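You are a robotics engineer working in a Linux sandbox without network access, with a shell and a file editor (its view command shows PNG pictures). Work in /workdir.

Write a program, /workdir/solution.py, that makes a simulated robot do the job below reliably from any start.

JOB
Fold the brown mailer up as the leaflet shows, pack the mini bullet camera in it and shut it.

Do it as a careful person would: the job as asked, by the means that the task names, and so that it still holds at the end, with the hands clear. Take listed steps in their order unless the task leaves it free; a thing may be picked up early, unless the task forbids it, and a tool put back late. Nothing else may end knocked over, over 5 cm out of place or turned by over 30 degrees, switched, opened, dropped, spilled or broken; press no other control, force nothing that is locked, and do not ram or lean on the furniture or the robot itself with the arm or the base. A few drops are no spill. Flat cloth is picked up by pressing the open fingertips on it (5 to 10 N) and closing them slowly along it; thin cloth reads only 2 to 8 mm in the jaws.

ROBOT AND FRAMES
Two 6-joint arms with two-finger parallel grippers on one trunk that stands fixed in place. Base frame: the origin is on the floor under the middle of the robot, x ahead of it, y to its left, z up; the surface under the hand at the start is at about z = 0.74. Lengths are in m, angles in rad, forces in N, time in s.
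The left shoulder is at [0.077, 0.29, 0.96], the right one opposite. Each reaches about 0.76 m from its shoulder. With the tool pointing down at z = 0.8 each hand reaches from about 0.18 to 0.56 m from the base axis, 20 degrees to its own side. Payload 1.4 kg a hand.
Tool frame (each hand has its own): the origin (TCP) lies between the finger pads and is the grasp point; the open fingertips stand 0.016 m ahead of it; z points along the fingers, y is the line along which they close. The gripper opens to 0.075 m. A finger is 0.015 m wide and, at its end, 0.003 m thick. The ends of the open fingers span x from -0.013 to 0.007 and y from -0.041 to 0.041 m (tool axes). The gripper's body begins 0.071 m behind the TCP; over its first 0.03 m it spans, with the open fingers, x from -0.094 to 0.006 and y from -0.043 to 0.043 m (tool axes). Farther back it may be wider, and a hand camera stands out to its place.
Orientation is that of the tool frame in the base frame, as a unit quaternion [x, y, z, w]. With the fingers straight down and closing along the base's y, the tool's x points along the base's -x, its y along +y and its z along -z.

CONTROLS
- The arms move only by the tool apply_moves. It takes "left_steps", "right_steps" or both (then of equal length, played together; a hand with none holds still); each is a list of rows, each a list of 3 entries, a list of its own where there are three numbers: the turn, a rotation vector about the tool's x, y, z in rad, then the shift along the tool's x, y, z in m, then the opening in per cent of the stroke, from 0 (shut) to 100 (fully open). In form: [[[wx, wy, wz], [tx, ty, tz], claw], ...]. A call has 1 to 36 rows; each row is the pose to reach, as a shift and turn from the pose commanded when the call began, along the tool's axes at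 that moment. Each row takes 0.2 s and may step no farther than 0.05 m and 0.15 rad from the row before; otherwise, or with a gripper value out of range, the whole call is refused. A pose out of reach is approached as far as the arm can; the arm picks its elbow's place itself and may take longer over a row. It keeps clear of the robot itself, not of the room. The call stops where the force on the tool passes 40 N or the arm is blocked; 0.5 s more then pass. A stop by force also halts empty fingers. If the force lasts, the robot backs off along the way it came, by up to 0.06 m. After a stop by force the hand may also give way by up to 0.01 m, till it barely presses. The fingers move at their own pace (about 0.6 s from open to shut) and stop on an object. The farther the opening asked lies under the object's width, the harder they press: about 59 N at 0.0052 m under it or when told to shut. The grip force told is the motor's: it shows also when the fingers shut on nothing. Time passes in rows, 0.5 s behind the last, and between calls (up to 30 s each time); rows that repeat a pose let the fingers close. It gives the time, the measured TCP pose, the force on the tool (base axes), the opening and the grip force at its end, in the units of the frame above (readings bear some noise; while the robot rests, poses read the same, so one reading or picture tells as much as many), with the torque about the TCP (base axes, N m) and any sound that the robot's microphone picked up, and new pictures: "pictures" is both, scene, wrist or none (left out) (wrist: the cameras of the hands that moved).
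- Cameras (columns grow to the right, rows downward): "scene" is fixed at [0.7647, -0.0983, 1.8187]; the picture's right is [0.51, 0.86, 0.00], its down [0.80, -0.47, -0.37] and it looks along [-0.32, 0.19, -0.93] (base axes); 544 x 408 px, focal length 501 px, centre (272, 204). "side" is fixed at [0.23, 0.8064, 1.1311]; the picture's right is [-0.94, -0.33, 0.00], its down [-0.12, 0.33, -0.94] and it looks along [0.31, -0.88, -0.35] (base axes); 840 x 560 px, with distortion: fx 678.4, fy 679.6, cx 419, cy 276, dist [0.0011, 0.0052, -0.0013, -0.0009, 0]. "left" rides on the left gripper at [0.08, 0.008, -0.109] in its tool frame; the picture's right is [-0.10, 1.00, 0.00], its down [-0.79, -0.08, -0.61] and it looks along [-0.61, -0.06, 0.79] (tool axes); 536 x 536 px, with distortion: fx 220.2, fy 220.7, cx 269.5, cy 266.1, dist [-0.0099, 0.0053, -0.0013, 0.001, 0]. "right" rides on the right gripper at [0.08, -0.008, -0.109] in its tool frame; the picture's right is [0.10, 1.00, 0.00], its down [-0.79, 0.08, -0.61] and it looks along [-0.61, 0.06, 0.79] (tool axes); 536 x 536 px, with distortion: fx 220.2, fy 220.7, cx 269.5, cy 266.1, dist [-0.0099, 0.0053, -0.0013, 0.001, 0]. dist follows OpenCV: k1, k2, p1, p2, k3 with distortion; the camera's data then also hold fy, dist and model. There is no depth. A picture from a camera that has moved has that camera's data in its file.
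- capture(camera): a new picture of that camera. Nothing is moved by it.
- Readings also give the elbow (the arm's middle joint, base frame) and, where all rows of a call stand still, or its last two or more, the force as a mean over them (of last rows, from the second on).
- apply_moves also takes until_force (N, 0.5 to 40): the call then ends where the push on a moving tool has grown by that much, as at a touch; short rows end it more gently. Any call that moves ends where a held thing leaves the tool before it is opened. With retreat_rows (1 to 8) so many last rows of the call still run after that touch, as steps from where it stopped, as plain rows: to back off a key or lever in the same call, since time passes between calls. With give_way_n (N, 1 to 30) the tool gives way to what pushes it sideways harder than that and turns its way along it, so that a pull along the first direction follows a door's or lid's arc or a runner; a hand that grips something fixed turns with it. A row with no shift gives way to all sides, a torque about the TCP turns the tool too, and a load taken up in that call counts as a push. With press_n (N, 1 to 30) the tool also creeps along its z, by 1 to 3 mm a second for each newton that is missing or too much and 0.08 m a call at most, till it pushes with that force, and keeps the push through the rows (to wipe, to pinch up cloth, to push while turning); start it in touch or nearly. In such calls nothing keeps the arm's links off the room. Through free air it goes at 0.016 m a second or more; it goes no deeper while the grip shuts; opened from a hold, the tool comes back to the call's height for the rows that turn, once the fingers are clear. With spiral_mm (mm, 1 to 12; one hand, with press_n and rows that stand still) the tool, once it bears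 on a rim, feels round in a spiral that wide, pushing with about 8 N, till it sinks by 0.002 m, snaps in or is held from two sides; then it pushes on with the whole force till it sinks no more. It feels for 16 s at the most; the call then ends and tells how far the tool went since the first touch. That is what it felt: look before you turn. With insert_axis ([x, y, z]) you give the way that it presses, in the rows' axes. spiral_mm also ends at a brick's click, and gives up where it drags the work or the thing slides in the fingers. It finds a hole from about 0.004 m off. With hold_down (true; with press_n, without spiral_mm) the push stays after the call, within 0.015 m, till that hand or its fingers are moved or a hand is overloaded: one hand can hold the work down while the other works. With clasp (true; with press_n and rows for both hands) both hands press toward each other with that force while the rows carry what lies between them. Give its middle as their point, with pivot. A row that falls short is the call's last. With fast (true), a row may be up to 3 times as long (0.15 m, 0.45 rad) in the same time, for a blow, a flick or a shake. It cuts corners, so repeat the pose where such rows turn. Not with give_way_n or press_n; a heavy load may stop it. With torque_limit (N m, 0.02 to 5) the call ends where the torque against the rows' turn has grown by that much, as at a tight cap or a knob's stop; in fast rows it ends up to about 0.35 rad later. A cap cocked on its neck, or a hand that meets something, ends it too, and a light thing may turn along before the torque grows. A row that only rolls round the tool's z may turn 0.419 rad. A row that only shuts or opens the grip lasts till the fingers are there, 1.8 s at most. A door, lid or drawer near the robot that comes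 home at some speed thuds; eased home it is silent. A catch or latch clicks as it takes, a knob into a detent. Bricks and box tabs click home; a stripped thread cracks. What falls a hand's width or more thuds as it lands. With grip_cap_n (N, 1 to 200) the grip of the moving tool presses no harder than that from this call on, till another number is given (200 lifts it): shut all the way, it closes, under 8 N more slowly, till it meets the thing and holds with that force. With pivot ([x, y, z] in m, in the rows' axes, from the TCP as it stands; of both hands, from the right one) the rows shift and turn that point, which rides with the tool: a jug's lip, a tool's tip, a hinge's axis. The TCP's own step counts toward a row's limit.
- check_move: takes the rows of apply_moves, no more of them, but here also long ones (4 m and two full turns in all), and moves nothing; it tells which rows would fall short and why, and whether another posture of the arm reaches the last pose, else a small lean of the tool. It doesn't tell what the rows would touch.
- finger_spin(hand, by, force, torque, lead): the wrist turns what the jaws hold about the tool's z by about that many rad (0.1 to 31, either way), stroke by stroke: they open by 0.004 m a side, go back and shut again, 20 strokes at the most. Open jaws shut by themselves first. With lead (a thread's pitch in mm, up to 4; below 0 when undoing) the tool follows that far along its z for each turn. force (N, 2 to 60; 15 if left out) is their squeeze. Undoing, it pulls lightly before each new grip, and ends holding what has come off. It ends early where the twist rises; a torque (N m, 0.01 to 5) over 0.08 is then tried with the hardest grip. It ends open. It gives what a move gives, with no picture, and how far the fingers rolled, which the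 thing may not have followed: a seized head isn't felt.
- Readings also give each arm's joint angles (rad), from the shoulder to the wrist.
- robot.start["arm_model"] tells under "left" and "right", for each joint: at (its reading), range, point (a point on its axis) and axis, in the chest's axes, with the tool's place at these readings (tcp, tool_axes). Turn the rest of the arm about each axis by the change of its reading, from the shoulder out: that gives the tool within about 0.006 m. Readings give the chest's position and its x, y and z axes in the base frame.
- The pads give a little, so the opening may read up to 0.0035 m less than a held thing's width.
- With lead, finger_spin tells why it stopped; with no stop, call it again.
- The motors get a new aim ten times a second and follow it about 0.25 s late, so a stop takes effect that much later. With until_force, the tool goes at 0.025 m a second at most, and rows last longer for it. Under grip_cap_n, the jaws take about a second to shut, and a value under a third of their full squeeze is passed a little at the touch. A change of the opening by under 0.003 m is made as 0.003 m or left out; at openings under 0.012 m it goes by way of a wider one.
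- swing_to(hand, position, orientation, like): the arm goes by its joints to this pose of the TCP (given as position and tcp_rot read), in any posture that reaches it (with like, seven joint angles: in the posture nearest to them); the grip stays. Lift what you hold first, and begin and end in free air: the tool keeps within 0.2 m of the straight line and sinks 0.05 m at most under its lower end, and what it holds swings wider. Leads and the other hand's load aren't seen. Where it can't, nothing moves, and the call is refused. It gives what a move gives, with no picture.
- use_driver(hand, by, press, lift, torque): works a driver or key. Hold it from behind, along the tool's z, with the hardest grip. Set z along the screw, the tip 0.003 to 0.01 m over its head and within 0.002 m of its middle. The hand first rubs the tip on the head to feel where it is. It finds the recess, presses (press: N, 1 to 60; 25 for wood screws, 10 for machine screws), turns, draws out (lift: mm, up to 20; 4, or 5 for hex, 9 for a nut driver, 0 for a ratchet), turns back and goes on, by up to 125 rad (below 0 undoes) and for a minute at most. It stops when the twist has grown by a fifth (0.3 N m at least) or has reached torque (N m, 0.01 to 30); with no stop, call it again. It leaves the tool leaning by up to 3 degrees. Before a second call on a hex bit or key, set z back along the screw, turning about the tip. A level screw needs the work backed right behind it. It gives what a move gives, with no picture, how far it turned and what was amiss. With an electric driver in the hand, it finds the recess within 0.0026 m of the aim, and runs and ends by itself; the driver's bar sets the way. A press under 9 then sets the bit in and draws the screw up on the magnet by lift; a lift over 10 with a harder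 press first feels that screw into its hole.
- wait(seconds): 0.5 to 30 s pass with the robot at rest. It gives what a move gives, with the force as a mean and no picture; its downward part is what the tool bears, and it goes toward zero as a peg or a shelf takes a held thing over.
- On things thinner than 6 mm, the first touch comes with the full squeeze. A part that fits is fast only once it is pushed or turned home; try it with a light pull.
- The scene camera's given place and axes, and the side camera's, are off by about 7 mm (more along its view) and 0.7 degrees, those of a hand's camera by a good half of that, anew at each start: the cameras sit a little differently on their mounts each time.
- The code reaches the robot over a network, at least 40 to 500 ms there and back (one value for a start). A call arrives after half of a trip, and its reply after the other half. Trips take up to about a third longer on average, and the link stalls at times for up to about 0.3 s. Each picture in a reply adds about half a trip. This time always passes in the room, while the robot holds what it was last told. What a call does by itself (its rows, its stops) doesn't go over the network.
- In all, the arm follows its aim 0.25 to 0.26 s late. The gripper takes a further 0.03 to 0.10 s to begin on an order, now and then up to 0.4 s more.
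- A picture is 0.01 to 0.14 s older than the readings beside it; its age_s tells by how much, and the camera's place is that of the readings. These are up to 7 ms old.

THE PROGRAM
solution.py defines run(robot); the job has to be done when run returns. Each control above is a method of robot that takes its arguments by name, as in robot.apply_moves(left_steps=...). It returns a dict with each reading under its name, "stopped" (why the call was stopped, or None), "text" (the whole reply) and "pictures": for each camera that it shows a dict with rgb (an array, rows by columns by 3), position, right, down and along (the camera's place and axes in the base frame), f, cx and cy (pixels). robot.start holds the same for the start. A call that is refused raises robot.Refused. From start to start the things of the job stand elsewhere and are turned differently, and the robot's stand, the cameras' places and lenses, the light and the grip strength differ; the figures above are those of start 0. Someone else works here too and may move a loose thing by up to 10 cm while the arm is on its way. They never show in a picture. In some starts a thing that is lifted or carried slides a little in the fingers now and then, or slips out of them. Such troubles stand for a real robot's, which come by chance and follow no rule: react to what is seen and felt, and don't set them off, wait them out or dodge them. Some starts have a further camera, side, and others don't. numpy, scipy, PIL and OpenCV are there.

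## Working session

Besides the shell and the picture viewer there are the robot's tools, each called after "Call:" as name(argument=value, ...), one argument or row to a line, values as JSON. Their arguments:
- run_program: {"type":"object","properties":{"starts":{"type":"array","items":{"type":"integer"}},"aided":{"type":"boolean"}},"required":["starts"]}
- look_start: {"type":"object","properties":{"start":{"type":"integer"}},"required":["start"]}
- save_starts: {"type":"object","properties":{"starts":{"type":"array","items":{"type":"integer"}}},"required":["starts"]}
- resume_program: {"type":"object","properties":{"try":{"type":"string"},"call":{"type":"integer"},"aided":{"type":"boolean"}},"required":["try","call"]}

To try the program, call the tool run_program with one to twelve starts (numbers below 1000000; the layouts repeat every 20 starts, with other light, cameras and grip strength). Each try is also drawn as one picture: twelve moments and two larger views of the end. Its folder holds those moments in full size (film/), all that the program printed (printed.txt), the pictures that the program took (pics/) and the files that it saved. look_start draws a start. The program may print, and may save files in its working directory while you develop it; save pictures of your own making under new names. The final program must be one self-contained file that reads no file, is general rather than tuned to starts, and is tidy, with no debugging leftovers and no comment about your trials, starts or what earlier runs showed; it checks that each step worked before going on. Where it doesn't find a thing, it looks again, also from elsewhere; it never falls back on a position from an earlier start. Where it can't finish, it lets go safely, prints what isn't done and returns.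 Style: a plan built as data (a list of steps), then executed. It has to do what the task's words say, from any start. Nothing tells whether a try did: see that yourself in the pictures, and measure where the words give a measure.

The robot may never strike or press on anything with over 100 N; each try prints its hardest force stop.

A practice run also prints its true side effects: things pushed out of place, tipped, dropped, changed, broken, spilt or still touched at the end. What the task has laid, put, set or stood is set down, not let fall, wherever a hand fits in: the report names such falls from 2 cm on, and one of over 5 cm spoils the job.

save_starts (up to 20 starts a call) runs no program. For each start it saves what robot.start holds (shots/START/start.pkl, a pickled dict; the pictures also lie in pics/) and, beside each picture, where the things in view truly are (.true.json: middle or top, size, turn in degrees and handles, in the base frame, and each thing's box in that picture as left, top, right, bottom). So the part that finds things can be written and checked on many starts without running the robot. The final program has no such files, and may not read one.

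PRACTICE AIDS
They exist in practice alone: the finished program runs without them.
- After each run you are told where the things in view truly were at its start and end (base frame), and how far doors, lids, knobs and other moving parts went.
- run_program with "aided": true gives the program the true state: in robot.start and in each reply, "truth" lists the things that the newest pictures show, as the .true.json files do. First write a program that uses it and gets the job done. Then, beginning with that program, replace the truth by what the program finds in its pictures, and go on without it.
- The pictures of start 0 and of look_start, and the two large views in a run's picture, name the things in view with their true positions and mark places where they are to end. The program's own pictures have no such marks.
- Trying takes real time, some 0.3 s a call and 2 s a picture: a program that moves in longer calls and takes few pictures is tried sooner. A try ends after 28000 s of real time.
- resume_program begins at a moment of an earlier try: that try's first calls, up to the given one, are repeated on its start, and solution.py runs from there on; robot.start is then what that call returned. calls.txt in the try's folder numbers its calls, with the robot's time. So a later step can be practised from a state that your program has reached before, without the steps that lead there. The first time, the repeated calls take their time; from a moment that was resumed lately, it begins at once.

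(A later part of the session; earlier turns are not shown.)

```bash
cd /workdir && cat src/a_core.py
```

```text
"""Fold a roll-end mailer from its flat blank, pack the bullet camera and shut the lid.

Lengths are in mm, forces in N and angles in degrees unless a name says otherwise; joint angles are in rad.
The mailer's frame lies under the middle of its floor: u toward the lid, v to the left, z up.
"""
import re
from contextlib import suppress
from dataclasses import dataclass, field, replace
from functools import partial
from itertools import product

import cv2
import numpy as np
from scipy.spatial.transform import Rotation

# ---------------------------------------------------------------- geometry

TABLE_Z = 740.0
SIDES = {'left': 1, 'right': -1}
OTHER = {'left': 'right', 'right': 'left'}


class Trouble(Exception):
    """A step did not go as planned."""


def sin(degrees):
    return np.sin(np.radians(degrees))


def cos(degrees):
    return np.cos(np.radians(degrees))


def atan(y, x):
    return np.degrees(np.arctan2(y, x))


def rigid(position=(0, 0, 0), axes=np.eye(3)):
    frame = np.eye(4)
    frame[:3, :3], frame[:3, 3] = axes, position
    return frame


def shift(x=0.0, y=0.0, z=0.0):
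    return rigid((x, y, z))


def turn(x=0.0, y=0.0, z=0.0):
    """The frame turned by this rotation vector."""
    return rigid(axes=cv2.Rodrigues(np.radians([x, y, z], dtype=float))[0])


def inverse(frame):
    return rigid(-frame[:3, :3].T @ frame[:3, 3], frame[:3, :3].T)


def place(frame, points):
    return np.asarray(points, float) @ frame[:3, :3].T + frame[:3, 3]


def rotvec(frame):
    return Rotation.from_matrix(frame[:3, :3]).as_rotvec(degrees=True)


def heading(frame):
    return atan(frame[1, 0], frame[0, 0])


def gap(a, b):
    """Distance and angle between two frames."""
    step = inverse(a) @ b
    return np.linalg.norm(step[:3, 3]), np.linalg.norm(rotvec(step))


def between(a, b, part):
    step = inverse(a) @ b
    return a @ shift(*part * step[:3, 3]) @ turn(*part * rotvec(step))


# ---------------------------------------------------------------- the mailer

CARD = 2.8
CREASE_STRENGTH = 0.9       # the moment that folds a crease, in N mm for each mm of its length
ELASTIC = 17.0              # a crease bent no farther than this springs back fully
KEPT = 0.63                 # the part of any further bend that stays


@dataclass
class Panel:
    parent: str
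    crease: np.ndarray      # on the flat blank: x toward the panel, y along the crease, z out of the inner face
    outline: np.ndarray     # (u, v) on the flat blank

    def __post_init__(self):
        own = place(inverse(self.crease), np.c_[self.outline, np.zeros(len(self.outline))])
        self.length = own[:, 0].max()
        self.bounds = own[:, :2].min(axis=0), own[:, :2].max(axis=0)
        self.strength = CREASE_STRENGTH * np.ptp(own[own[:, 0] < 1, 1])


def cut_pattern():
    def panel(parent, u, v, direction, outline):
        return Panel(parent, shift(u, v, CARD / 2) @ turn(z=direction), np.array(outline, float))

    def mirrored(half):
        return half + [(u, -v) for u, v in half[::-1]]

    panels = {
        'floor': panel(None, 0, 0, 0, mirrored([(-54, 93.3), (54, 93.3)])),
        'front wall': panel('floor', -54, 0, 180, mirrored([(-112, 90), (-54, 90)])),
        'back wall': panel('floor', 54, 0, 0, mirrored([(54, 90), (112, 90)])),
        'lid': panel('back wall', 112, 0, 0, mirrored([(112, 82), (216.6, 82)])),
        'tuck flap': panel('lid', 216.6, 0, 0, mirrored([(216.6, 77.8), (249, 77.5), (261, 72.5), (267.7, 59)])),
    }
    ear = [(57, 90), (110, 90), (108.5, 114), (95, 138.4), (61, 138.4), (57, 135)]
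    for side, s in SIDES.items():
        for name, parent, u, v, outline in [
            ('front ear', 'front wall', -83.5, 90, [(-u, v) for u, v in ear]),
            ('back ear', 'back wall', 83.5, 90, ear),
            ('outer wall', 'floor', 0, 93.3, [(-55, 93.3), (55, 93.3), (55, 151.3), (-55, 151.3)]),
            ('wall top', f'{side} outer wall', 0, 151.3, [(-51, 151.3), (51, 151.3), (51, 158), (-51, 158)]),
            ('inner wall', f'{side} wall top', 0, 158, [(-51, 158), (51, 158), (48.5, 213), (-48.5, 213)]),
            ('lid wing', 'lid', 162, 82, [(114.5, 82), (118, 95), (125.5, 105.5), (139, 118), (159, 130.6), (193, 130.6), (210, 82)]),
        ]:
            panels[f'{side} {name}'] = panel(parent, u, s * v, s * 90, [(a, s * b) for a, b in outline])
    return panels


PANELS = cut_pattern()


@dataclass
class Mailer:
    frame: np.ndarray
    angles: dict = field(default_factory=lambda: dict.fromkeys(PANELS, 0.0))

    def carried(self, name):
        """Takes points of the flat blank to where this panel has carried them, in the base frame."""
        panel = PANELS[name]
        if panel.parent is None:
            return self.frame
        return self.crease(name) @ turn(y=-self.angles[name]) @ inverse(panel.crease)

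    def crease(self, name):
        return self.carried(PANELS[name].parent) @ PANELS[name].crease

    def face(self, name):
        """The crease's frame, turned with its panel."""
        return self.crease(name) @ turn(y=-self.angles[name])

    def folded(self, angles):
        return Mailer(self.frame, {**self.angles, **angles})

    def toward(self, station, part):
        """The mailer so far on its way to a station (x, y, heading) on the table."""
        first = np.r_[self.frame[:2, 3], heading(self.frame)]
        x, y, yaw = first + part * (station - first)
        return Mailer(shift(x, y, TABLE_Z) @ turn(z=yaw), self.angles)

    def spring(self, name, angle):
        """The moment that bends a crease from where it rests to this angle."""
        rest = self.angles[name]
        farthest = max(angle, rest / KEPT + ELASTIC)
        return PANELS[name].strength * (angle - max(rest, KEPT * (angle - ELASTIC))) / (farthest - KEPT * (farthest - ELASTIC))

    def blocks(self):
        return [(self.face(name), (*panel.bounds[0], -CARD / 2), (*panel.bounds[1], CARD / 2)) if panel.parent else
                (self.frame, (*panel.bounds[0], 0), (*panel.bounds[1], CARD)) for name, panel in PANELS.items()]

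    def corners(self):
        return np.vstack([place(self.carried(name), np.c_[panel.outline, np.full(len(panel.outline), CARD / 2)])
                          for name, panel in PANELS.items()])


# ---------------------------------------------------------------- the arms

DOWN = rigid(axes=np.diag([-1.0, 1.0, -1.0]))
TIP = np.array([-2.0, 0.0, 16.0])
WRIST = np.array([-44.0, 0.0, -166.3])
HAND = np.array([*product((-80, -44, -8), (-30, 0, 30), (-85,), (16,)), *product((-58, -30), (-44, 44), (-95,), (12,)),
                 (-44, 0, -130, 35), (-44, 0, -166, 36), (30, 0, -120, 9), (55, 0, -120, 9), (88, 0, -118, 23)], float)
FINGERS = np.array([(-2, 0, 10, 7), (-5, 0, -8, 10), (-10, 0, -28, 14), (-20, 0, -52, 18)], float)
FURNITURE = [(np.eye(4), (-2000, -2000, 0), (2000, 2000, TABLE_Z)), (np.eye(4), (-200, -480, 0), (165, 480, 895))]
STROKE = 75.0
ZERO = np.array([0, 0, 1, 1, 1, 0]) * np.pi / 2
LOWER = np.array([-2.583, -1.535, 0.4, -1.535, 0.035, -2.059])
UPPER = np.array([3.019, 2.059, 3.054, 1.535, 3.106, 2.059])
STIFFNESS = np.array([80, 80, 80, 10, 10, 10]) * 1000.0     # N mm / rad
SAG = 3.0                           # how far the readings sink under a firm press
DEAD_BAND = np.array([4, 13, 9, 9, 9, 5.5]) / 1000
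DETOURS = sorted(product((0, -50, -100, 50), (0, 60, 130), (0, 30, 70, 120)), key=np.linalg.norm)      # ahead, outward, up


def chain(side, joints):
    """The tool's frame, and a point and the direction of each joint's axis."""
    s = SIDES[side]
    points = [(60, 919), (80, 960), (80, 1224), (325, 1284), (325, 1210), (325, 1210)]
    axes = [(0, 0, -s), (0, 1, 0), (0, 1, 0), (0, 1, 0), (s, 0, 0), (0, 0, s)]
    frame, lines = np.eye(4), []
    for (x, z), axis, angle in zip(points, np.array(axes), np.degrees(joints - ZERO)):
        lines.append((place(frame, (x, 300 * s, z)), frame[:3, :3] @ axis))
        frame = frame @ shift(x, 300 * s, z) @ turn(*axis * angle) @ shift(-x, -300 * s, -z)
    return frame @ shift(281, 300 * s, 1043.7) @ DOWN, *np.swapaxes(lines, 0, 1)


def forward(side, joints):
    """The tool's frame and its Jacobian."""
    tool, points, axes = chain(side, joints)
    return tool, np.vstack([np.cross(axes, tool[:3, 3] - points).T, axes.T])


def backward(side, tool):
    """The joint angles for a tool frame; the elbow's is out of its range where the arm is too short."""
    s = SIDES[side]
    x, y, z = place(tool, WRIST) - (60, 300 * s, 960)
    azimuth = np.arctan2(y, x)
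    m = turn(z=-np.degrees(azimuth)) @ tool @ DOWN
    pitch, lean, roll = np.arctan2(m[0, 2], m[2, 2]), -np.arcsin(m[1, 2]), np.arctan2(m[1, 0], m[1, 1])
    out, up = np.hypot(x, y) - 20 + 74 * np.sin(pitch), z + 74 * np.cos(pitch)
    upper, fore, crank = 264, np.hypot(245, 60), np.arctan2(245, 60)
    bend = np.arccos(np.clip((out ** 2 + up ** 2 - upper ** 2 - fore ** 2) / (2 * upper * fore), -1, 1))
    shoulder = np.arctan2(out, up) - np.arctan2(fore * np.sin(bend), upper + fore * np.cos(bend))
    return ZERO + (-s * azimuth, shoulder, bend - crank, pitch - shoulder - bend + crank, s * lean, s * roll)


def margin(joints):
    return min((joints - LOWER).min(), (UPPER - joints).min())


@dataclass
class Aim:
    """Where a hand truly is to be, how far open, and what it presses with there (base axes)."""
    tool: np.ndarray
    width: float = 0.0
    force: np.ndarray = field(default_factory=lambda: np.zeros(3))
    moment: np.ndarray = field(default_factory=lambda: np.zeros(3))     # about the TCP, N mm

    def toward(self, other, part):
        mixed = [a + part * (b - a) for a, b in
                 [(self.width, other.width), (self.force, other.force), (self.moment, other.moment)]]
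        return Aim(between(self.tool, other.tool, part), *mixed)

    def moved(self, x=0.0, y=0.0, z=0.0):
        return Aim(shift(x, y, z) @ self.tool, self.width)

    def drawn_back(self, distance):
        return Aim(self.tool @ shift(z=-distance), self.width)

    def opened(self, width):
        return replace(self, width=width)

    def pushing(self, force):
        return Aim(self.tool, self.width, force, np.cross(self.tool[:3, :3] @ TIP, force))


def aim(frame, point, attitude, width=0.0, finger=0, force=(0, 0, 0), moment=(0, 0, 0)):
    """Puts the middle of the fingertips, or the tip of the finger on that side of the tool's y, on a point.

    All is given in `frame`; `attitude` turns the hand from pointing down that frame's z.
    """
    tip = TIP + (0, finger * width / 2, 0)
    tool = frame @ shift(*point) @ attitude @ DOWN @ shift(*-tip)
    force = frame[:3, :3] @ force
    return Aim(tool, width, force, frame[:3, :3] @ moment + np.cross(tool[:3, :3] @ tip, force))


def motor_joints(side, goal, offsets=0.0):
    """The joint angles that reach an aim, and how far beyond them the soft joints must be told to go."""
    joints = backward(side, goal.tool)
    return joints - offsets, forward(side, joints)[1].T @ np.r_[goal.force, goal.moment] / STIFFNESS


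def reach_margin(side, path):
    return min(margin(sum(motor_joints(side, goal))) for goal in path)


def within_reach(side, goal):
    return replace(goal, tool=chain(side, np.clip(backward(side, goal.tool), LOWER + 0.03, UPPER - 0.03))[0])


def balls(side, goal, fingers=False):
    """The arm as balls (x, y, z, radius)."""
    _, points, axes = chain(side, backward(side, goal.tool))
    own = np.vstack([HAND] + [FINGERS + (0, s * goal.width / 2, 0, 0) for s in (-1, 1) if fingers])
    links = [*np.linspace(points[2], points[3], 6), points[4] + SIDES[side] * 45 * axes[4], points[4] + SIDES[side] * 72 * axes[4]]
    return np.vstack([np.c_[place(goal.tool, own[:, :3]), own[:, 3]], np.c_[links, np.full(len(links), 35)]])


@dataclass
class Obstacles:
    blocks: list            # (frame, low corner, high corner)
    arm: np.ndarray = field(default_factory=lambda: np.zeros((0, 4)))
    load: float = 0.0       # the radius of what the moving hand holds

    def room(self, side, path, fingers=False):
        """How far the arm keeps from them on a path."""
        own = np.vstack([balls(side, goal, fingers) for goal in path] + [(*goal.tool[:3, 3], self.load) for goal in path if self.load])
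        rooms = [np.linalg.norm(own[:, :3] - ball[:3], axis=1) - ball[3] - 10 for ball in self.arm]
        for frame, low, high in self.blocks:
            points = place(inverse(frame), own[:, :3])
            rooms.append(np.linalg.norm(points - np.clip(points, low, high), axis=1))
        return (np.min(rooms, axis=0) - own[:, 3]).min()

    def ease(self, side, path, fingers=False):
        """Above 1 where a path is well within reach and clear, below 0 where it cannot be gone."""
        return min(reach_margin(side, path) / 0.15, self.room(side, path, fingers) / 15)


def easiest(side, make, around=Obstacles(FURNITURE), **choices):
    """Of all choices for the ways that `make` lays out, the first that is easy to go, else the easiest."""
    best = (-0.5, None)
    for values in product(*choices.values()):
        choice = dict(zip(choices, values))
        score = around.ease(side, sum(make(**choice).values(), []))
        if score > best[0]:
            best = (score, choice)
        if score >= 1:
            break
    if best[1] is None:
        raise Trouble(f'the {side} arm cannot get there')
    return best[1]


def read_tool(reading, side):
    return rigid(np.multiply(reading[f'{side}_position'], 1000), Rotation.from_quat(reading[f'{side}_tcp_rot']).as_matrix())


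class Arm:
    """Turns aims into commands: it allows for the joints' offsets, softness and friction."""

    def __init__(self, side, reading):
        self.side = side
        self.offsets = np.zeros(6)      # true minus read joint angles
        self.rest_at(reading)

    def rest_at(self, reading):
        self.commanded = read_tool(reading, self.side)
        self.joints = backward(self.side, self.commanded)
        self.drag = np.zeros(6)         # the way each joint last moved
        self.aim = Aim(forward(self.side, self.joints + self.offsets)[0], reading[f'{self.side}_width'] * 1000)

    def command_for(self, goal):
        joints, give = motor_joints(self.side, goal, self.offsets)
        self.drag = np.clip(self.drag + (joints - self.joints) / 0.002, -1, 1)
        self.joints, self.aim = joints, goal
        return forward(self.side, np.clip(joints + give + DEAD_BAND * self.drag, LOWER + 0.004, UPPER - 0.004))[0]

    def row(self, command, width):
        step = inverse(self.commanded) @ command
        return [np.radians(rotvec(step)).tolist(), (step[:3, 3] / 1000).tolist(), float(np.clip(100 * width / STROKE, 0, 100))]


class Arms:
    def __init__(self, robot):
        self.robot = robot
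        self.reading = robot.start
        self.clicks = 0
        self.arm = {side: Arm(side, robot.start) for side in SIDES}

    def width(self, side):
        return self.reading[f'{side}_width'] * 1000

    def tool(self, side):
        """Where the tool truly is, as far as the readings tell."""
        return forward(side, backward(side, read_tool(self.reading, side)) + self.arm[side].offsets)[0]

    def miss(self, side):
        """How far the fingertips are from their aim."""
        return np.linalg.norm(place(self.arm[side].aim.tool, TIP) - place(self.tool(side), TIP))

    def correct(self, side, offsets):
        """Takes over new joint offsets; the hand stays where it is."""
        arm = self.arm[side]
        arm.offsets, arm.aim = offsets, replace(arm.aim, tool=chain(side, arm.joints + offsets)[0])

    def move(self, side, path, pace=20.0, rest=1, grip=None):
        """Takes a hand through a list of aims, at about `pace` mm a row."""
        arm = self.arm[side]
        goals, last = [], arm.aim
        for goal in path:
            distance, angle = gap(last.tool, goal.tool)
            count = int(np.ceil(max(distance / pace, angle / (2 + pace / 5), np.linalg.norm(goal.force - last.force) / 4,
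                                    abs(goal.width - last.width) / (2 * pace), 1)))
            goals += [last.toward(goal, (i + 1) / count) for i in range(count)]
            last = goal
        if reach_margin(side, goals) < -0.12:
            raise Trouble(f'the {side} arm cannot reach')
        goals += [last] * rest
        rows, command = [], arm.commanded
        for number, goal in enumerate(goals):
            start, command = command, arm.command_for(goal)
            distance, angle = gap(start, command)
            count = int(np.ceil(max(distance / 47, angle / 8.3, 1)))
            rows += [(between(start, command, (i + 1) / count), goal.width, number) for i in range(count)]
        for first in range(0, len(rows), 36):
            part = rows[first:first + 36]
            options = {f'{side}_steps': [arm.row(command, width) for command, width, _ in part]}
            if grip:
                options['grip_cap_n'] = grip
            self.reading = self.robot.apply_moves(**options)
            arm.commanded = part[-1][0]
            self.clicks += self.reading['text'].count('click')
            stop = self.reading['stopped']
            if stop:
                self.take_up(side)
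            if stop and 'left the tool' in stop:
                row = min(map(int, re.findall(r'row (\d+)', stop) + [len(part)]))
                return self.move(side, goals[part[row - 1][2]:], pace=40, rest=0)
            if stop or 'out of reach' in self.reading['text']:
                arm.rest_at(self.reading)
                raise Trouble(f'the {side} arm was stopped: {stop or [l for l in self.reading["text"].splitlines() if "reach" in l]}')

    def take_up(self, side):
        """A stop leaves both hands where they are; the other one takes up its push again."""
        held = self.arm[OTHER[side]].aim
        for arm in self.arm.values():
            arm.rest_at(self.reading)
        if np.any(held.force):
            self.move(OTHER[side], [held])

    def settle(self, side, most=10.0, rounds=3, tolerance=2.0):
        """Pushes on, with up to `most` N, till the hand has truly reached its aim."""
        arm = self.arm[side]
        for _ in range(rounds):
            goal = arm.aim
            if self.miss(side) < tolerance:
                return
            joints = backward(side, goal.tool)
            missing = joints - backward(side, self.tool(side))
            loaded = missing * arm.drag > 0
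            arm.drag = np.where(np.abs(missing) > 0.002, np.sign(missing), arm.drag)
            load = np.r_[goal.force, goal.moment] + np.linalg.solve(forward(side, joints)[1].T, STIFFNESS * missing * loaded)
            load *= most / max(most, np.linalg.norm(load[:3]))
            self.move(side, [replace(goal, force=load[:3], moment=load[3:])])

    def follow(self, side, path, most):
        """Goes from aim to aim and settles at each; the push found at one is kept for the next."""
        force, moment = np.zeros((2, 3))
        for goal in path:
            self.move(side, [replace(goal, force=goal.force + force, moment=goal.moment + moment)], pace=10)
            self.settle(side, most, 2)
            force, moment = self.arm[side].aim.force - goal.force, self.arm[side].aim.moment - goal.moment

    def press(self, side, goal):
        """Sets the fingertips down at an aim, and only then builds up its force. Tells how much higher they met something."""
        free = Aim(goal.tool, goal.width)
        self.move(side, [free.moved(z=9)], pace=15, rest=0)
        self.settle(side, 3, 1)
        self.move(side, [free.moved(z=-6)], pace=5)
        higher = np.clip((self.tool(side) - goal.tool)[2, 3] - SAG, -10, 6)
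        self.move(side, [replace(goal, tool=shift(z=higher) @ goal.tool)])
        return higher

    def withdraw(self, side):
        """Opens a hand a little and draws it back and up, as far as it will go."""
        free = Aim(self.tool(side), min(self.width(side) + 20, STROKE))
        for distance in (0, 20, 45):
            with suppress(Trouble):
                self.move(side, [within_reach(side, free.drawn_back(distance).moved(z=distance / 3))], pace=12)

    def travel(self, side, goal, around):
        """Goes to an aim through free air, by the joints, with the least detour that keeps clear."""
        here = self.arm[side].aim
        first, last = (backward(side, end.tool) for end in (here, goal))
        count = int(np.ceil(max(gap(here.tool, goal.tool)[0] / 30, np.abs(last - first).max() / 0.12, 4)))
        parts = np.arange(1, count) / count
        direct = [Aim(forward(side, first + part * (last - first))[0], here.toward(goal, part).width) for part in parts]
        enough, best = min(1, around.ease(side, [here, goal], fingers=True)) - 0.05, (-np.inf, None)
        for x, y, z in DETOURS:
            path = [step.moved(*sin(180 * part) ** 0.7 * np.array([x, SIDES[side] * y, z])) for step, part in zip(direct, parts)]
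            best = max(best, (around.ease(side, path, fingers=True), path), key=lambda pair: pair[0])
            if best[0] >= enough:
                break
        if best[0] < min(enough, 0):
            raise Trouble(f'the {side} arm finds no free way')
        self.move(side, best[1] + [goal], pace=45)
        self.anchor(side)

    def anchor(self, side):
        """Rows are relative to the last command; where the readings show that it was lost, it is given anew."""
        arm = self.arm[side]
        joints = backward(side, arm.commanded)
        if np.any(np.abs(backward(side, read_tool(self.reading, side)) - joints) > 2 * DEAD_BAND):
            self.reading = self.robot.swing_to(hand=side, position=(arm.commanded[:3, 3] / 1000).tolist(), like=np.insert(joints, 2, 0).tolist(),
                                               orientation=Rotation.from_matrix(arm.commanded[:3, :3]).as_quat().tolist())
```

```bash
cd /workdir && cat src/d_steps.py
```

```text
# ---------------------------------------------------------------- the hands' ways

FINGER = 3.0        # the thickness of a fingertip
SIDE_CREASES = ('outer wall', 'wall top', 'inner wall')
FREE_AHEAD = 550.0  # the leaflet stands beyond this
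BLADE = np.vstack([np.linspace((tip, y, 16), (root, 2 * y, -71), 40) for tip, root in [(5, 6), (-9, -60)] for y in (-FINGER, FINGER)])


def stance(lean=0.0, tilt=0.0, roll=90.0, azimuth=0.0):
    """The hand leans toward the azimuth and tilts to the right of it; with a roll of +-90 its jaws close along the azimuth."""
    return turn(z=azimuth) @ turn(y=lean) @ turn(x=tilt) @ turn(z=roll)


def steps_between(first, last, step):
    return np.linspace(first, last, int(np.ceil(abs(last - first) / step)) + 1)


def pinch_ways(mailer, name, along, flip, lean, dip, tilt=0.0, press=31.0):
    """Bends a flap up with one hand: one fingertip stands behind the crease, the other takes the edge, and the hand rolls."""
    crease, length, angle = mailer.crease(name), PANELS[name].length, mailer.angles[name]
    inset = min(STROKE - 7 - length * cos(angle), 28)
    level = -dip if length * sin(angle) < 6 else 2

    def pinch(roll, width, push=0.0, lift=0.0):
        return aim(crease, (-inset, along, CARD / 2 + lift), stance(-roll, tilt, 90 * flip), width, flip, (0, 0, -push))

    depth = length * sin(angle - max(level, -2)) - inset * sin(level)
    rolling = []
    for roll in steps_between(level, lean, 0.6):
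        slope = np.degrees(np.arcsin(min((depth + inset * sin(roll)) / length, 0.8)))
        rolling.append(pinch(roll, length * cos(slope) + inset * cos(roll), press - max(roll, 0) / 8).opened(0))
    return {'above': [pinch(level, STROKE, lift=20 + length * sin(angle))],
            'land': [pinch(level, STROKE, press)],
            'shut': rolling[:1], 'roll': rolling[1:], 'unroll': [pinch(lean / 2, STROKE, 14)],
            'leave': [pinch(0, STROKE, 4), pinch(0, STROKE, lift=length + 10)]}


@dataclass
class Grip:
    """How a hand holds a panel by its edge: where its fingertips are, and how it is tilted in the panel's plane."""
    side: str
    panel: str
    out: float
    along: float = 0.0
    tilt: float = 0.0
    flip: int = 1

    def on(self, mailer, width=0.0, press=0.0, moment=np.zeros(3)):
        face = mailer.face(self.panel)
        return aim(face, (self.out, self.along, 0), stance(90, self.tilt, 90 * self.flip), width,
                   force=face[2, :3] * -press, moment=moment @ face[:3, :3])


def bearing(state, name, out, along, attitude, push=0.0, width=0.0, finger=0):
    """A finger bears on a flap's outer face, its tip behind the point (out, along); `attitude` is in the mailer's frame."""
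    face = state.face(name)
    point = place(inverse(state.frame) @ face, (out, along, 0))
    tool = aim(state.frame, point, attitude, width, finger).tool
    blade = BLADE * (1, 0.5 if finger else 1, 1) + (0, finger * (width + FINGER) / 2, 0)
    own, (low, high) = place(inverse(face) @ tool, blade), PANELS[name].bounds
    over = np.all((own[:, :2] > low) & (own[:, :2] < high), axis=1)
    tool = shift(*-face[:3, 2] * (own[over, 2].max() + CARD / 2)) @ tool
    tool = shift(z=max(0, TABLE_Z + 4 - place(tool, blade)[:, 2].min())) @ tool
    force = face[:3, 2] * push
    return Aim(tool, width, force, np.cross(tool[:3, :3] @ (TIP + (0, finger * width / 2, 0)), force))


def floor_ways(mailer, side, u=15.0, v=45.0, tilt=30.0, lean=0.0, press=25.0):
    """The shut fingers press the floor down, from the hand's own side."""
    s = SIDES[side]

    def at(push=0.0):
        return aim(mailer.frame, (u, s * v, CARD), stance(lean, -s * tilt, -90 * s), force=(0, 0, -push))

    return {'above': [at().moved(z=70).drawn_back(20)], 'land': [at(press)], 'leave': [at(), at().moved(z=70).drawn_back(30)]}


def middle_ways(mailer, side):
    return floor_ways(mailer, side, 14, 8, 34, press=28)


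def raise_ways(mailer, station, final, angle, tilt, flip):
    """Raises the back wall by its left ear: the mailer slides to its station, then the ear straightens as the wall comes over."""
    name = 'left back ear'
    grip = Grip('left', name, 27, -4, tilt, flip)

    def at(wall, part=1.0):
        state = mailer.toward(station, part).folded({'back wall': wall, name: np.interp(wall, (36, 92), (angle, 0))})
        return grip.on(state, press=wall / 15, moment=-state.crease('back wall')[:3, 1] * 1.5 * mailer.spring('back wall', wall))

    sliding = [at(np.interp(part, (0, 1), (mailer.angles['back wall'], 36)), part) for part in np.linspace(0, 1, 7)]
    upright = mailer.toward(station, 1).folded({'back wall': 77, name: 16})
    easing = [grip.on(upright.folded({'back wall': wall, name: (118 - wall) / 3}), press=wall / 30) for wall in (118, 104, 90, 78)]
    easing += [grip.on(upright.toward(final, part)) for part in (0.5, 1)]
    reach, opened = Aim(sliding[0].tool, 64), Aim(easing[-1].tool, 30)
    return {'above': [reach.moved(z=50)], 'reach': [reach], 'shut': sliding[:1], 'slide': sliding[1:],
            'rise': [at(wall) for wall in steps_between(42, 104, 6)], 'over': [at(wall) for wall in steps_between(110, 130, 7)],
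            'ease': easing, 'open': [opened], 'leave': [opened.drawn_back(45), opened.drawn_back(45).moved(-90, 50, 15)]}


def front_wall_ways(mailer, along=42, tilt=37):
    """One finger scoops the lifted front wall up and over, and presses it down so far that it stays upright."""
    name = 'front wall'

    def at(angle, push=1.0):
        lean, width, out = (np.interp(angle, (30, 70, 130), keys) for keys in ((-29, -12, -5), (46, 36, 26), (50, 45, 44)))
        force = push * max(mailer.spring(name, angle), 0) / 34
        return bearing(mailer.folded({name: angle}), name, out, -along, stance(lean, -tilt, -90), force, width, -1)

    outward, rest = mailer.crease(name)[:3, 0], mailer.angles[name]
    first, last = at(rest, 0).moved(*18 * outward), at(88, 0).moved(*10 * outward)
    return {'above': [first.moved(z=40)], 'reach': [first], 'lift': [at(angle) for angle in steps_between(rest, max(rest, 60), 4)],
            'sweep': [at(angle) for angle in steps_between(max(rest, 60), 112, 6)],
            'flatten': [at(angle) for angle in (122, 132, 140, 146)],
            'leave': [at(angle, 0) for angle in (130, 115, 100)] + [last, last.moved(z=45)]}


def nudge_ways(mailer, side, angle):
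    """Pushes the front wall to an angle near its own, from the inside or from the outside."""
    s = SIDES[side]
    inward = 1 if angle > mailer.angles['front wall'] else -1

    def at(wall, clear=0.0):
        face = mailer.folded({'front wall': wall}).face('front wall')
        u, _, z = place(inverse(mailer.frame) @ face, (52, 0, 0))
        return aim(mailer.frame, (u - inward * (6 + clear), s * 45, z - 10), stance(-8, -s * 22, -90 * s))

    first = at(mailer.angles['front wall'], 14)
    return {'above': [first.moved(z=45)], 'reach': [first], 'sweep': [at(angle).pushing(mailer.frame[:3, 0] * 3 * inward)],
            'leave': [first, first.moved(z=45)]}


EAR = {  # at three angles of the ear: the hand's lean, tilt and roll, how far the wall gives, and the height of the push
    'back': [(-12, -28, -28), (42, 36, 5), (0, 0, 0), (74, 74, 56), (26, 23, 22)],
    'front': [(-12, -5, 0), (30, 34, 30), (90, 90, 90), (87, 87, 72), (18, 18, 22)]}


def ear_ways(mailer, side, wall, most):
    """Sweeps an ear round to the inner face of its wall, pushing low so that the wall gives little."""
    name, s, back = f'{side} {wall} ear', SIDES[side], 1 if wall == 'back' else -1
    rest = mailer.angles[name]

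    def at(angle, push=True):
        lean, tilt, roll, upright, height = (np.interp(angle, (0, 60, 150), keys) for keys in EAR[wall])
        upright, height = (np.interp(angle - rest, (0, 20), pair) for pair in ((mailer.angles[f'{wall} wall'], upright), (height + 5 + 5 * back, height)))
        state = mailer.folded({name: angle, f'{wall} wall': upright})
        return bearing(state, name, 36, s * back * (29.5 - height), stance(lean, -s * tilt, -s * roll), push * max(mailer.spring(name, angle), 0) / 28)

    first, last = at(rest), at(75, False)
    behind = first.moved(*-15 * mailer.face(name)[:3, 2])
    clear = last.moved(*mailer.frame[:3, 1] * s * 12)
    return {'above': [behind.drawn_back(70)], 'reach': [behind, first],
            'sweep': [at(angle) for angle in steps_between(rest, most, 10)[1:]],
            'leave': [at(angle, False) for angle in (135, 115, 95)] + [clear, clear.drawn_back(60)]}


def tipped(mailer, side, angle):
    """The mailer, tipped about the edge of its floor on that side."""
    s = SIDES[side]
    return Mailer(mailer.frame @ shift(y=s * 93) @ turn(x=-s * angle) @ shift(y=-s * 93), mailer.angles)


def upright_ways(mailer, side, press=20.0):
    """Takes a folded back ear and presses it down, which holds the mailer and keeps its back wall nearly upright."""
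    name, s = f'{side} back ear', SIDES[side]
    grip = Grip(side, name, 28, -s * 2, s * 48, -s)
    reach = grip.on(mailer, 36)
    walls = steps_between(mailer.angles['back wall'], 91, 8)
    states = [mailer.folded({'back wall': wall, name: ear}) for wall, ear in zip(walls, np.linspace(mailer.angles[name], 86, len(walls)))]
    rising = [grip.on(state, press=push) for state, push in zip(states, np.linspace(3, press, len(walls)))]
    eased = states[-1].folded({'back wall': 85})
    lever = place(mailer.frame, (50, s * 45, 0)) - place(grip.on(eased).tool, TIP)
    spread = grip.on(eased, press=14, moment=np.cross(lever, (0, 0, -14)))
    opened = grip.on(eased, 30)
    return {'above': [reach.drawn_back(45)], 'reach': [reach], 'shut': rising[:1], 'rise': rising[1:] + [spread],
            'tip': [grip.on(tipped(eased, side, 9), press=6)], 'level': [spread], 'open': [opened.opened(0), opened], 'leave': [opened.drawn_back(60)]}


def steady_ways(mailer, side, press=10.0, u=-18.0, lean=-43.0, z=26.0):
    """Takes the mailer by a finished side."""
    s = SIDES[side]

    def at(state, width=0.0, push=0.0):
        return aim(state.frame, (u, s * 90, z), stance(lean, 0, 0), width, force=(0, 0, -push))

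    reach = at(mailer, 40)
    above = reach.drawn_back(30).moved(z=35)
    return {'above': [above], 'reach': [reach], 'shut': [at(mailer)], 'rise': [at(mailer, push=press)],
            'tip': [at(tipped(mailer, side, 9), push=press / 2)], 'level': [at(mailer, push=press)],
            'open': [at(mailer), reach], 'leave': [above]}


def roll_ways(mailer, side, u=-8.0):
    """Lifts a side by its inner wall and rolls it over the ears; the jaws open round it on the way, squeeze it and draw it down.

    A side that is curled already is pushed up by its outer wall.
    """
    s = SIDES[side]
    names = [f'{side} {part}' for part in SIDE_CREASES]
    rest = np.array([mailer.angles[name] for name in names])

    def at(angles, out, lean, tilt, width, push, finger=-1):
        state = mailer.folded(dict(zip(names, np.maximum(angles, rest))))
        return bearing(state, names[1 - finger], out, -s * u, stance(-lean, -s * tilt, 0), push, width, s * finger)

    path = [at(key[:3], *key[3:]) for key in ROLL if key[0] > min(rest[0], 85) - 12]
    if rest[1:].sum() > 45:
        path = [at((wall, 0, 0), 46, 32, 42, 36, 2, 1) for wall in steps_between(rest[0], 92, 10)]
        path += [at((92, 0, 0), 46, 32, tilt, width, 2, 1) for tilt, width in ((30, 48), (18, 56))]
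        path += [at(key[:3], *key[3:]) for key in ROLL[12:]]
    before = path[0].moved(*s * 40 * mailer.frame[:3, 1])
    low = Aim(path[-1].tool, 7)
    high = low.moved(z=4)
    return {'above': [before.moved(z=40)], 'reach': [before, path[0]], 'sweep': path[1:-1],
            'squeeze': [high.opened(18)] * 3 + [high.opened(13)] * 3 + [high.opened(0)] * 3 + [high] * 3,
            'draw': [low.pushing(np.array([0, 0, -24]))] * 3 + [low], 'open': [low.opened(34)], 'leave': [low.opened(34).drawn_back(70)]}


ROLL = [  # the three creases; where the finger bears; lean, tilt, opening; push
    (12, 6, 6, 35, 5, 42, 0, 0), (24, 7, 7, 34, 8, 42, 0, 1), (36, 7, 6, 32, 11, 42, 0, 1), (48, 6, 5, 30, 14, 40, 0, 1),
    (60, 6, 5, 28, 18, 37, 0, 1), (72, 6, 4, 25, 22, 33, 0, 1), (84, 6, 4, 22, 26, 28, 0, 2), (92, 12, 7, 20, 30, 22, 10, 3),
    (92, 30, 10, 24, 32, 16, 30, 3), (92, 48, 10, 35, 32, 13, 52, 2), (92, 64, 10, 38, 32, 12, 58, 2), (91, 82, 12, 39, 32, 11, 58, 2),
    (90, 92, 24, 41, 32, 9, 52, 2), (90, 92, 42, 45, 32, 6, 44, 2), (90, 92, 58, 49, 32, 3, 34, 2),
    (90, 90, 70, 51, 32, 1, 26, 2), (90, 90, 84, 50, 32, 0, 14, 0)]


def seat_ways(mailer, side, press, u=0.0):
    """Presses on a rolled side's inner edge, which drives its tabs into the floor's slots."""
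    goal = aim(mailer.frame, (u, SIDES[side] * 85, 63), stance(-22, -5 * SIDES[side], -90 * SIDES[side]), force=(0, 0, -press))
    return {'above': [goal.moved(z=30)], 'land': [goal], 'leave': [goal.moved(), goal.moved(z=30).drawn_back(20)]}


def item_ways(frame, tilt, flip, lean, opening=70.0, lift=25.0):
    """Takes or leaves the camera, which lies along the frame's y; the hand tilts along it."""
    def at(width, up=0.0):
        attitude = stance(lean, tilt, 90 * flip)
        return aim(frame, place(attitude, (0, 0, -12)) + (0, 0, ITEM[2] / 2 + up), attitude, width)

    return {'above': [at(opening, 150)], 'reach': [at(opening)], 'shut': [at(0)], 'lifted': [at(0, lift)]}


def wing_ways(mailer, side, height=45.0, tilt=67.0, flip=-1):
    """Sweeps a wing round with one finger while the other opens behind the lid, and squeezes it flat."""
    name, s = f'{side} lid wing', SIDES[side]
    lid = mailer.angles['back wall'] + mailer.angles['lid'] - 90

    def at(angle, width, push=True):
        force = push * max(mailer.spring(name, angle), 0) / 33
        giving = np.interp(angle - mailer.angles[name], (0, 15), (0, 12)) * max(cos(angle), 0) * push
        state = mailer.folded({name: angle, 'lid': mailer.angles['lid'] + giving})
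        return bearing(state, name, np.interp(angle, (100, 150), (40, 33)), s * (50 - height), stance(-lid, -s * tilt, 90 * s * flip), force, width, s * flip)

    def width(angle):
        return np.interp(angle, (20, 70, 110, 130, 150, 166), (0, 60, 60, 46, 28, 11))

    first = at(mailer.angles[name], width(mailer.angles[name]))
    behind = first.moved(*-16 * mailer.face(name)[:3, 2])
    last = at(105, 56, False)
    outward = s * 50 * mailer.frame[:3, 1]
    return {'above': [behind.moved(*outward)], 'reach': [behind, first],
            'sweep': [at(angle, width(angle)) for angle in steps_between(mailer.angles[name], 135, 10)[1:]],
            'squeeze': [at(angle, width(angle), False) for angle in (150, 166)],
            'leave': [at(135, 44, False), last, last.moved(*outward)]}


def tuck_ways(mailer, most=110.0, lid=-30.0, along=40.0, tilt=-50.0, flip=1):
    """Takes the tuck flap by its edge and bends it forward while the lid is drawn back."""
    name = 'tuck flap'
    grip = Grip('left', name, 28, along, tilt, flip)

    def at(angle, lean, width=0.0, bend=True):
        state = mailer.folded({name: angle, 'lid': lean})
        return grip.on(state, width, moment=-state.crease(name)[:3, 1] * mailer.spring(name, angle) * bend)

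    angles = steps_between(mailer.angles[name], most, 8)
    lids = np.linspace(mailer.angles['lid'], lid, len(angles))
    reach, last = at(angles[0], lids[0], 44, False), at(KEPT * (most - ELASTIC), lid / 4, 40, False)
    return {'above': [reach.drawn_back(45)], 'reach': [reach], 'shut': [at(angles[0], lids[0])],
            'bend': [at(*pair) for pair in zip(angles, lids)], 'ease': [last.opened(0)], 'open': [last], 'leave': [last.drawn_back(45)]}


def rim_ways(mailer, side, press=20.0, u=8.0, tilt=22.0, lean=-8.0):
    """Holds the mailer down by the top of a side wall, beside the lid's wing."""
    s = SIDES[side]
    goal = aim(mailer.frame, (u, s * 91, 62), stance(lean, -s * tilt, 0), 7, force=(0, -s * press / 8, -press))
    beside = goal.moved(*s * 25 * mailer.frame[:3, 1] + (0, 0, 22))
    return {'above': [beside], 'land': [goal], 'leave': [goal.moved(), beside]}


CLOSE = [  # the lid's and the tuck flap's angles; how far below the ridge the two fingers bear
    (8, 68, 37, 20), (18, 76, 37, 21), (28, 82, 37, 22), (35, 90, 37, 24), (39, 102, 37, 28), (42, 114, 37, 32),
    (44, 126, 36, 35), (47, 137, 35, 36), (55, 137, 35, 38), (63, 134, 35, 41), (71, 126, 33, 43)]


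def lid_at(mailer, angle, tuck):
    return mailer.folded({'lid': angle + 90 - mailer.angles['back wall'], 'tuck flap': tuck})


def outside_of(mailer, name, out, along):
    """A point on a panel's outer face, in the mailer's frame."""
    return place(inverse(mailer.frame) @ mailer.face(name), (out, along, -CARD / 2))


def close_ways(mailer, along=30.0):
    """The jaws pinch the ridge between lid and tuck flap and take it down till the flap is inside; the far finger presses the lid home."""
    rest = mailer.angles['back wall'] + mailer.angles['lid'] - 90, mailer.angles['tuck flap']

    def pinch(lid, tuck, near, far):
        lid, tuck = np.maximum((lid, tuck), rest)
        state, tilt = lid_at(mailer, lid, tuck), np.interp(lid, (0, 28, 35, 42), (40, 22, 14, 0))
        near, far = outside_of(state, 'tuck flap', near, along), outside_of(state, 'lid', PANELS['lid'].length - far, along)
        du, _, dz = far - near
        spare = np.interp(tuck, (90, 114), (8, 0))
        push = (np.interp(tuck, (85, 110), (0, 2)), 0, -2)
        return aim(mailer.frame, near + (0, 0, 7 * sin(tilt)), stance(-max(atan(dz, du), 0), -tilt, -90), np.hypot(du, dz) + spare, -1, push)

    def lower(lid, lean, width, push=3.0):
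        return aim(mailer.frame, outside_of(lid_at(mailer, lid, 90), 'lid', 64, along), stance(lean, 0, -90), width, 1, (0, 0, -push))

    first = pinch(*rest, 37, 12)
    return {'above': [first.moved(z=25)], 'reach': [first], 'tilt': [pinch(*key) for key in CLOSE[:4]], 'tuck': [pinch(*key) for key in CLOSE[4:]],
            'lower': [lower(75, -20, 46), lower(78, -5, 70), lower(90, -3, 70), lower(90, -3, 70, 8)], 'leave': [lower(90, -3, 70, 0), lower(90, -3, 70).moved(z=50)]}


def lid_ways(mailer, press=10.0):
    """Presses a lid home whose flaps are inside."""
    goal = aim(mailer.frame, (-28, 10, 61), stance(-5, -10, -90), force=(0, 0, -press))
    return {'above': [goal.moved(z=55)], 'reach': [goal.moved(z=3), goal], 'leave': [goal.moved(), goal.moved(z=55)]}


def carry_states(mailer, station, limit=np.inf):
    """The mailer on its way to another place, never farther out than `limit`."""
    distance, angle = gap(mailer.frame, mailer.toward(station, 1).frame)
    states = [mailer.toward(station, part) for part in steps_between(0, 1, 1 / max(distance / 30, angle / 8, 1))]
    return [Mailer(shift(x=min(0, limit - state.corners()[:, 0].max())) @ state.frame, state.angles) for state in states]


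HANDLES = [Grip('left', 'left outer wall', 25, 18, -43, -1), Grip('left', 'front wall', 28, 0, 10, 1), Grip('left', 'left back ear', 28, 0, 42, -1)]


def carry_ways(mailer, station):
    """Slides the mailer to a station by the firmest handle that it has."""
    grip = next((grip for grip in HANDLES if mailer.angles[grip.panel] > (80 if 'outer' in grip.panel else 50)), HANDLES[-1])
    states = carry_states(mailer, station)
    reach, opened = grip.on(mailer, 36), grip.on(states[-1], 30)
    return {'above': [reach.drawn_back(60)], 'reach': [reach], 'shut': [grip.on(mailer)],
            'carry': [grip.on(state, press=2) for state in states], 'open': [opened], 'leave': [opened.drawn_back(60)]}


def drag_ways(mailer, station, angle, tilt, high):
    """Takes the lifted left back ear and draws the blank to a station by it, which bends the ear upright."""
    name = 'left back ear'
    grip = Grip('left', name, (4 + 20 * cos(angle)) / sin(angle), 6, tilt, -1)
    taken = mailer.folded({name: max(angle, mailer.angles[name])})
    reach, outward = grip.on(taken, 40), taken.crease(name)[:3, 0] * 35
    states = carry_states(taken, station, max(mailer.corners()[:, 0].max(), FREE_AHEAD))
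    bends = np.linspace(taken.angles[name], 98, len(states))
    eased = grip.on(states[-1].folded({name: 62}))
    return {'above': [reach.moved(*outward + (0, 0, high))], 'reach': [reach.moved(*outward), reach], 'shut': [grip.on(taken, press=1)],
            'carry': [grip.on(state.folded({name: bend}), press=1) for state, bend in zip(states, bends)],
            'ease': [eased], 'open': [eased.opened(18)], 'leave': [eased.opened(18).drawn_back(70)]}
```

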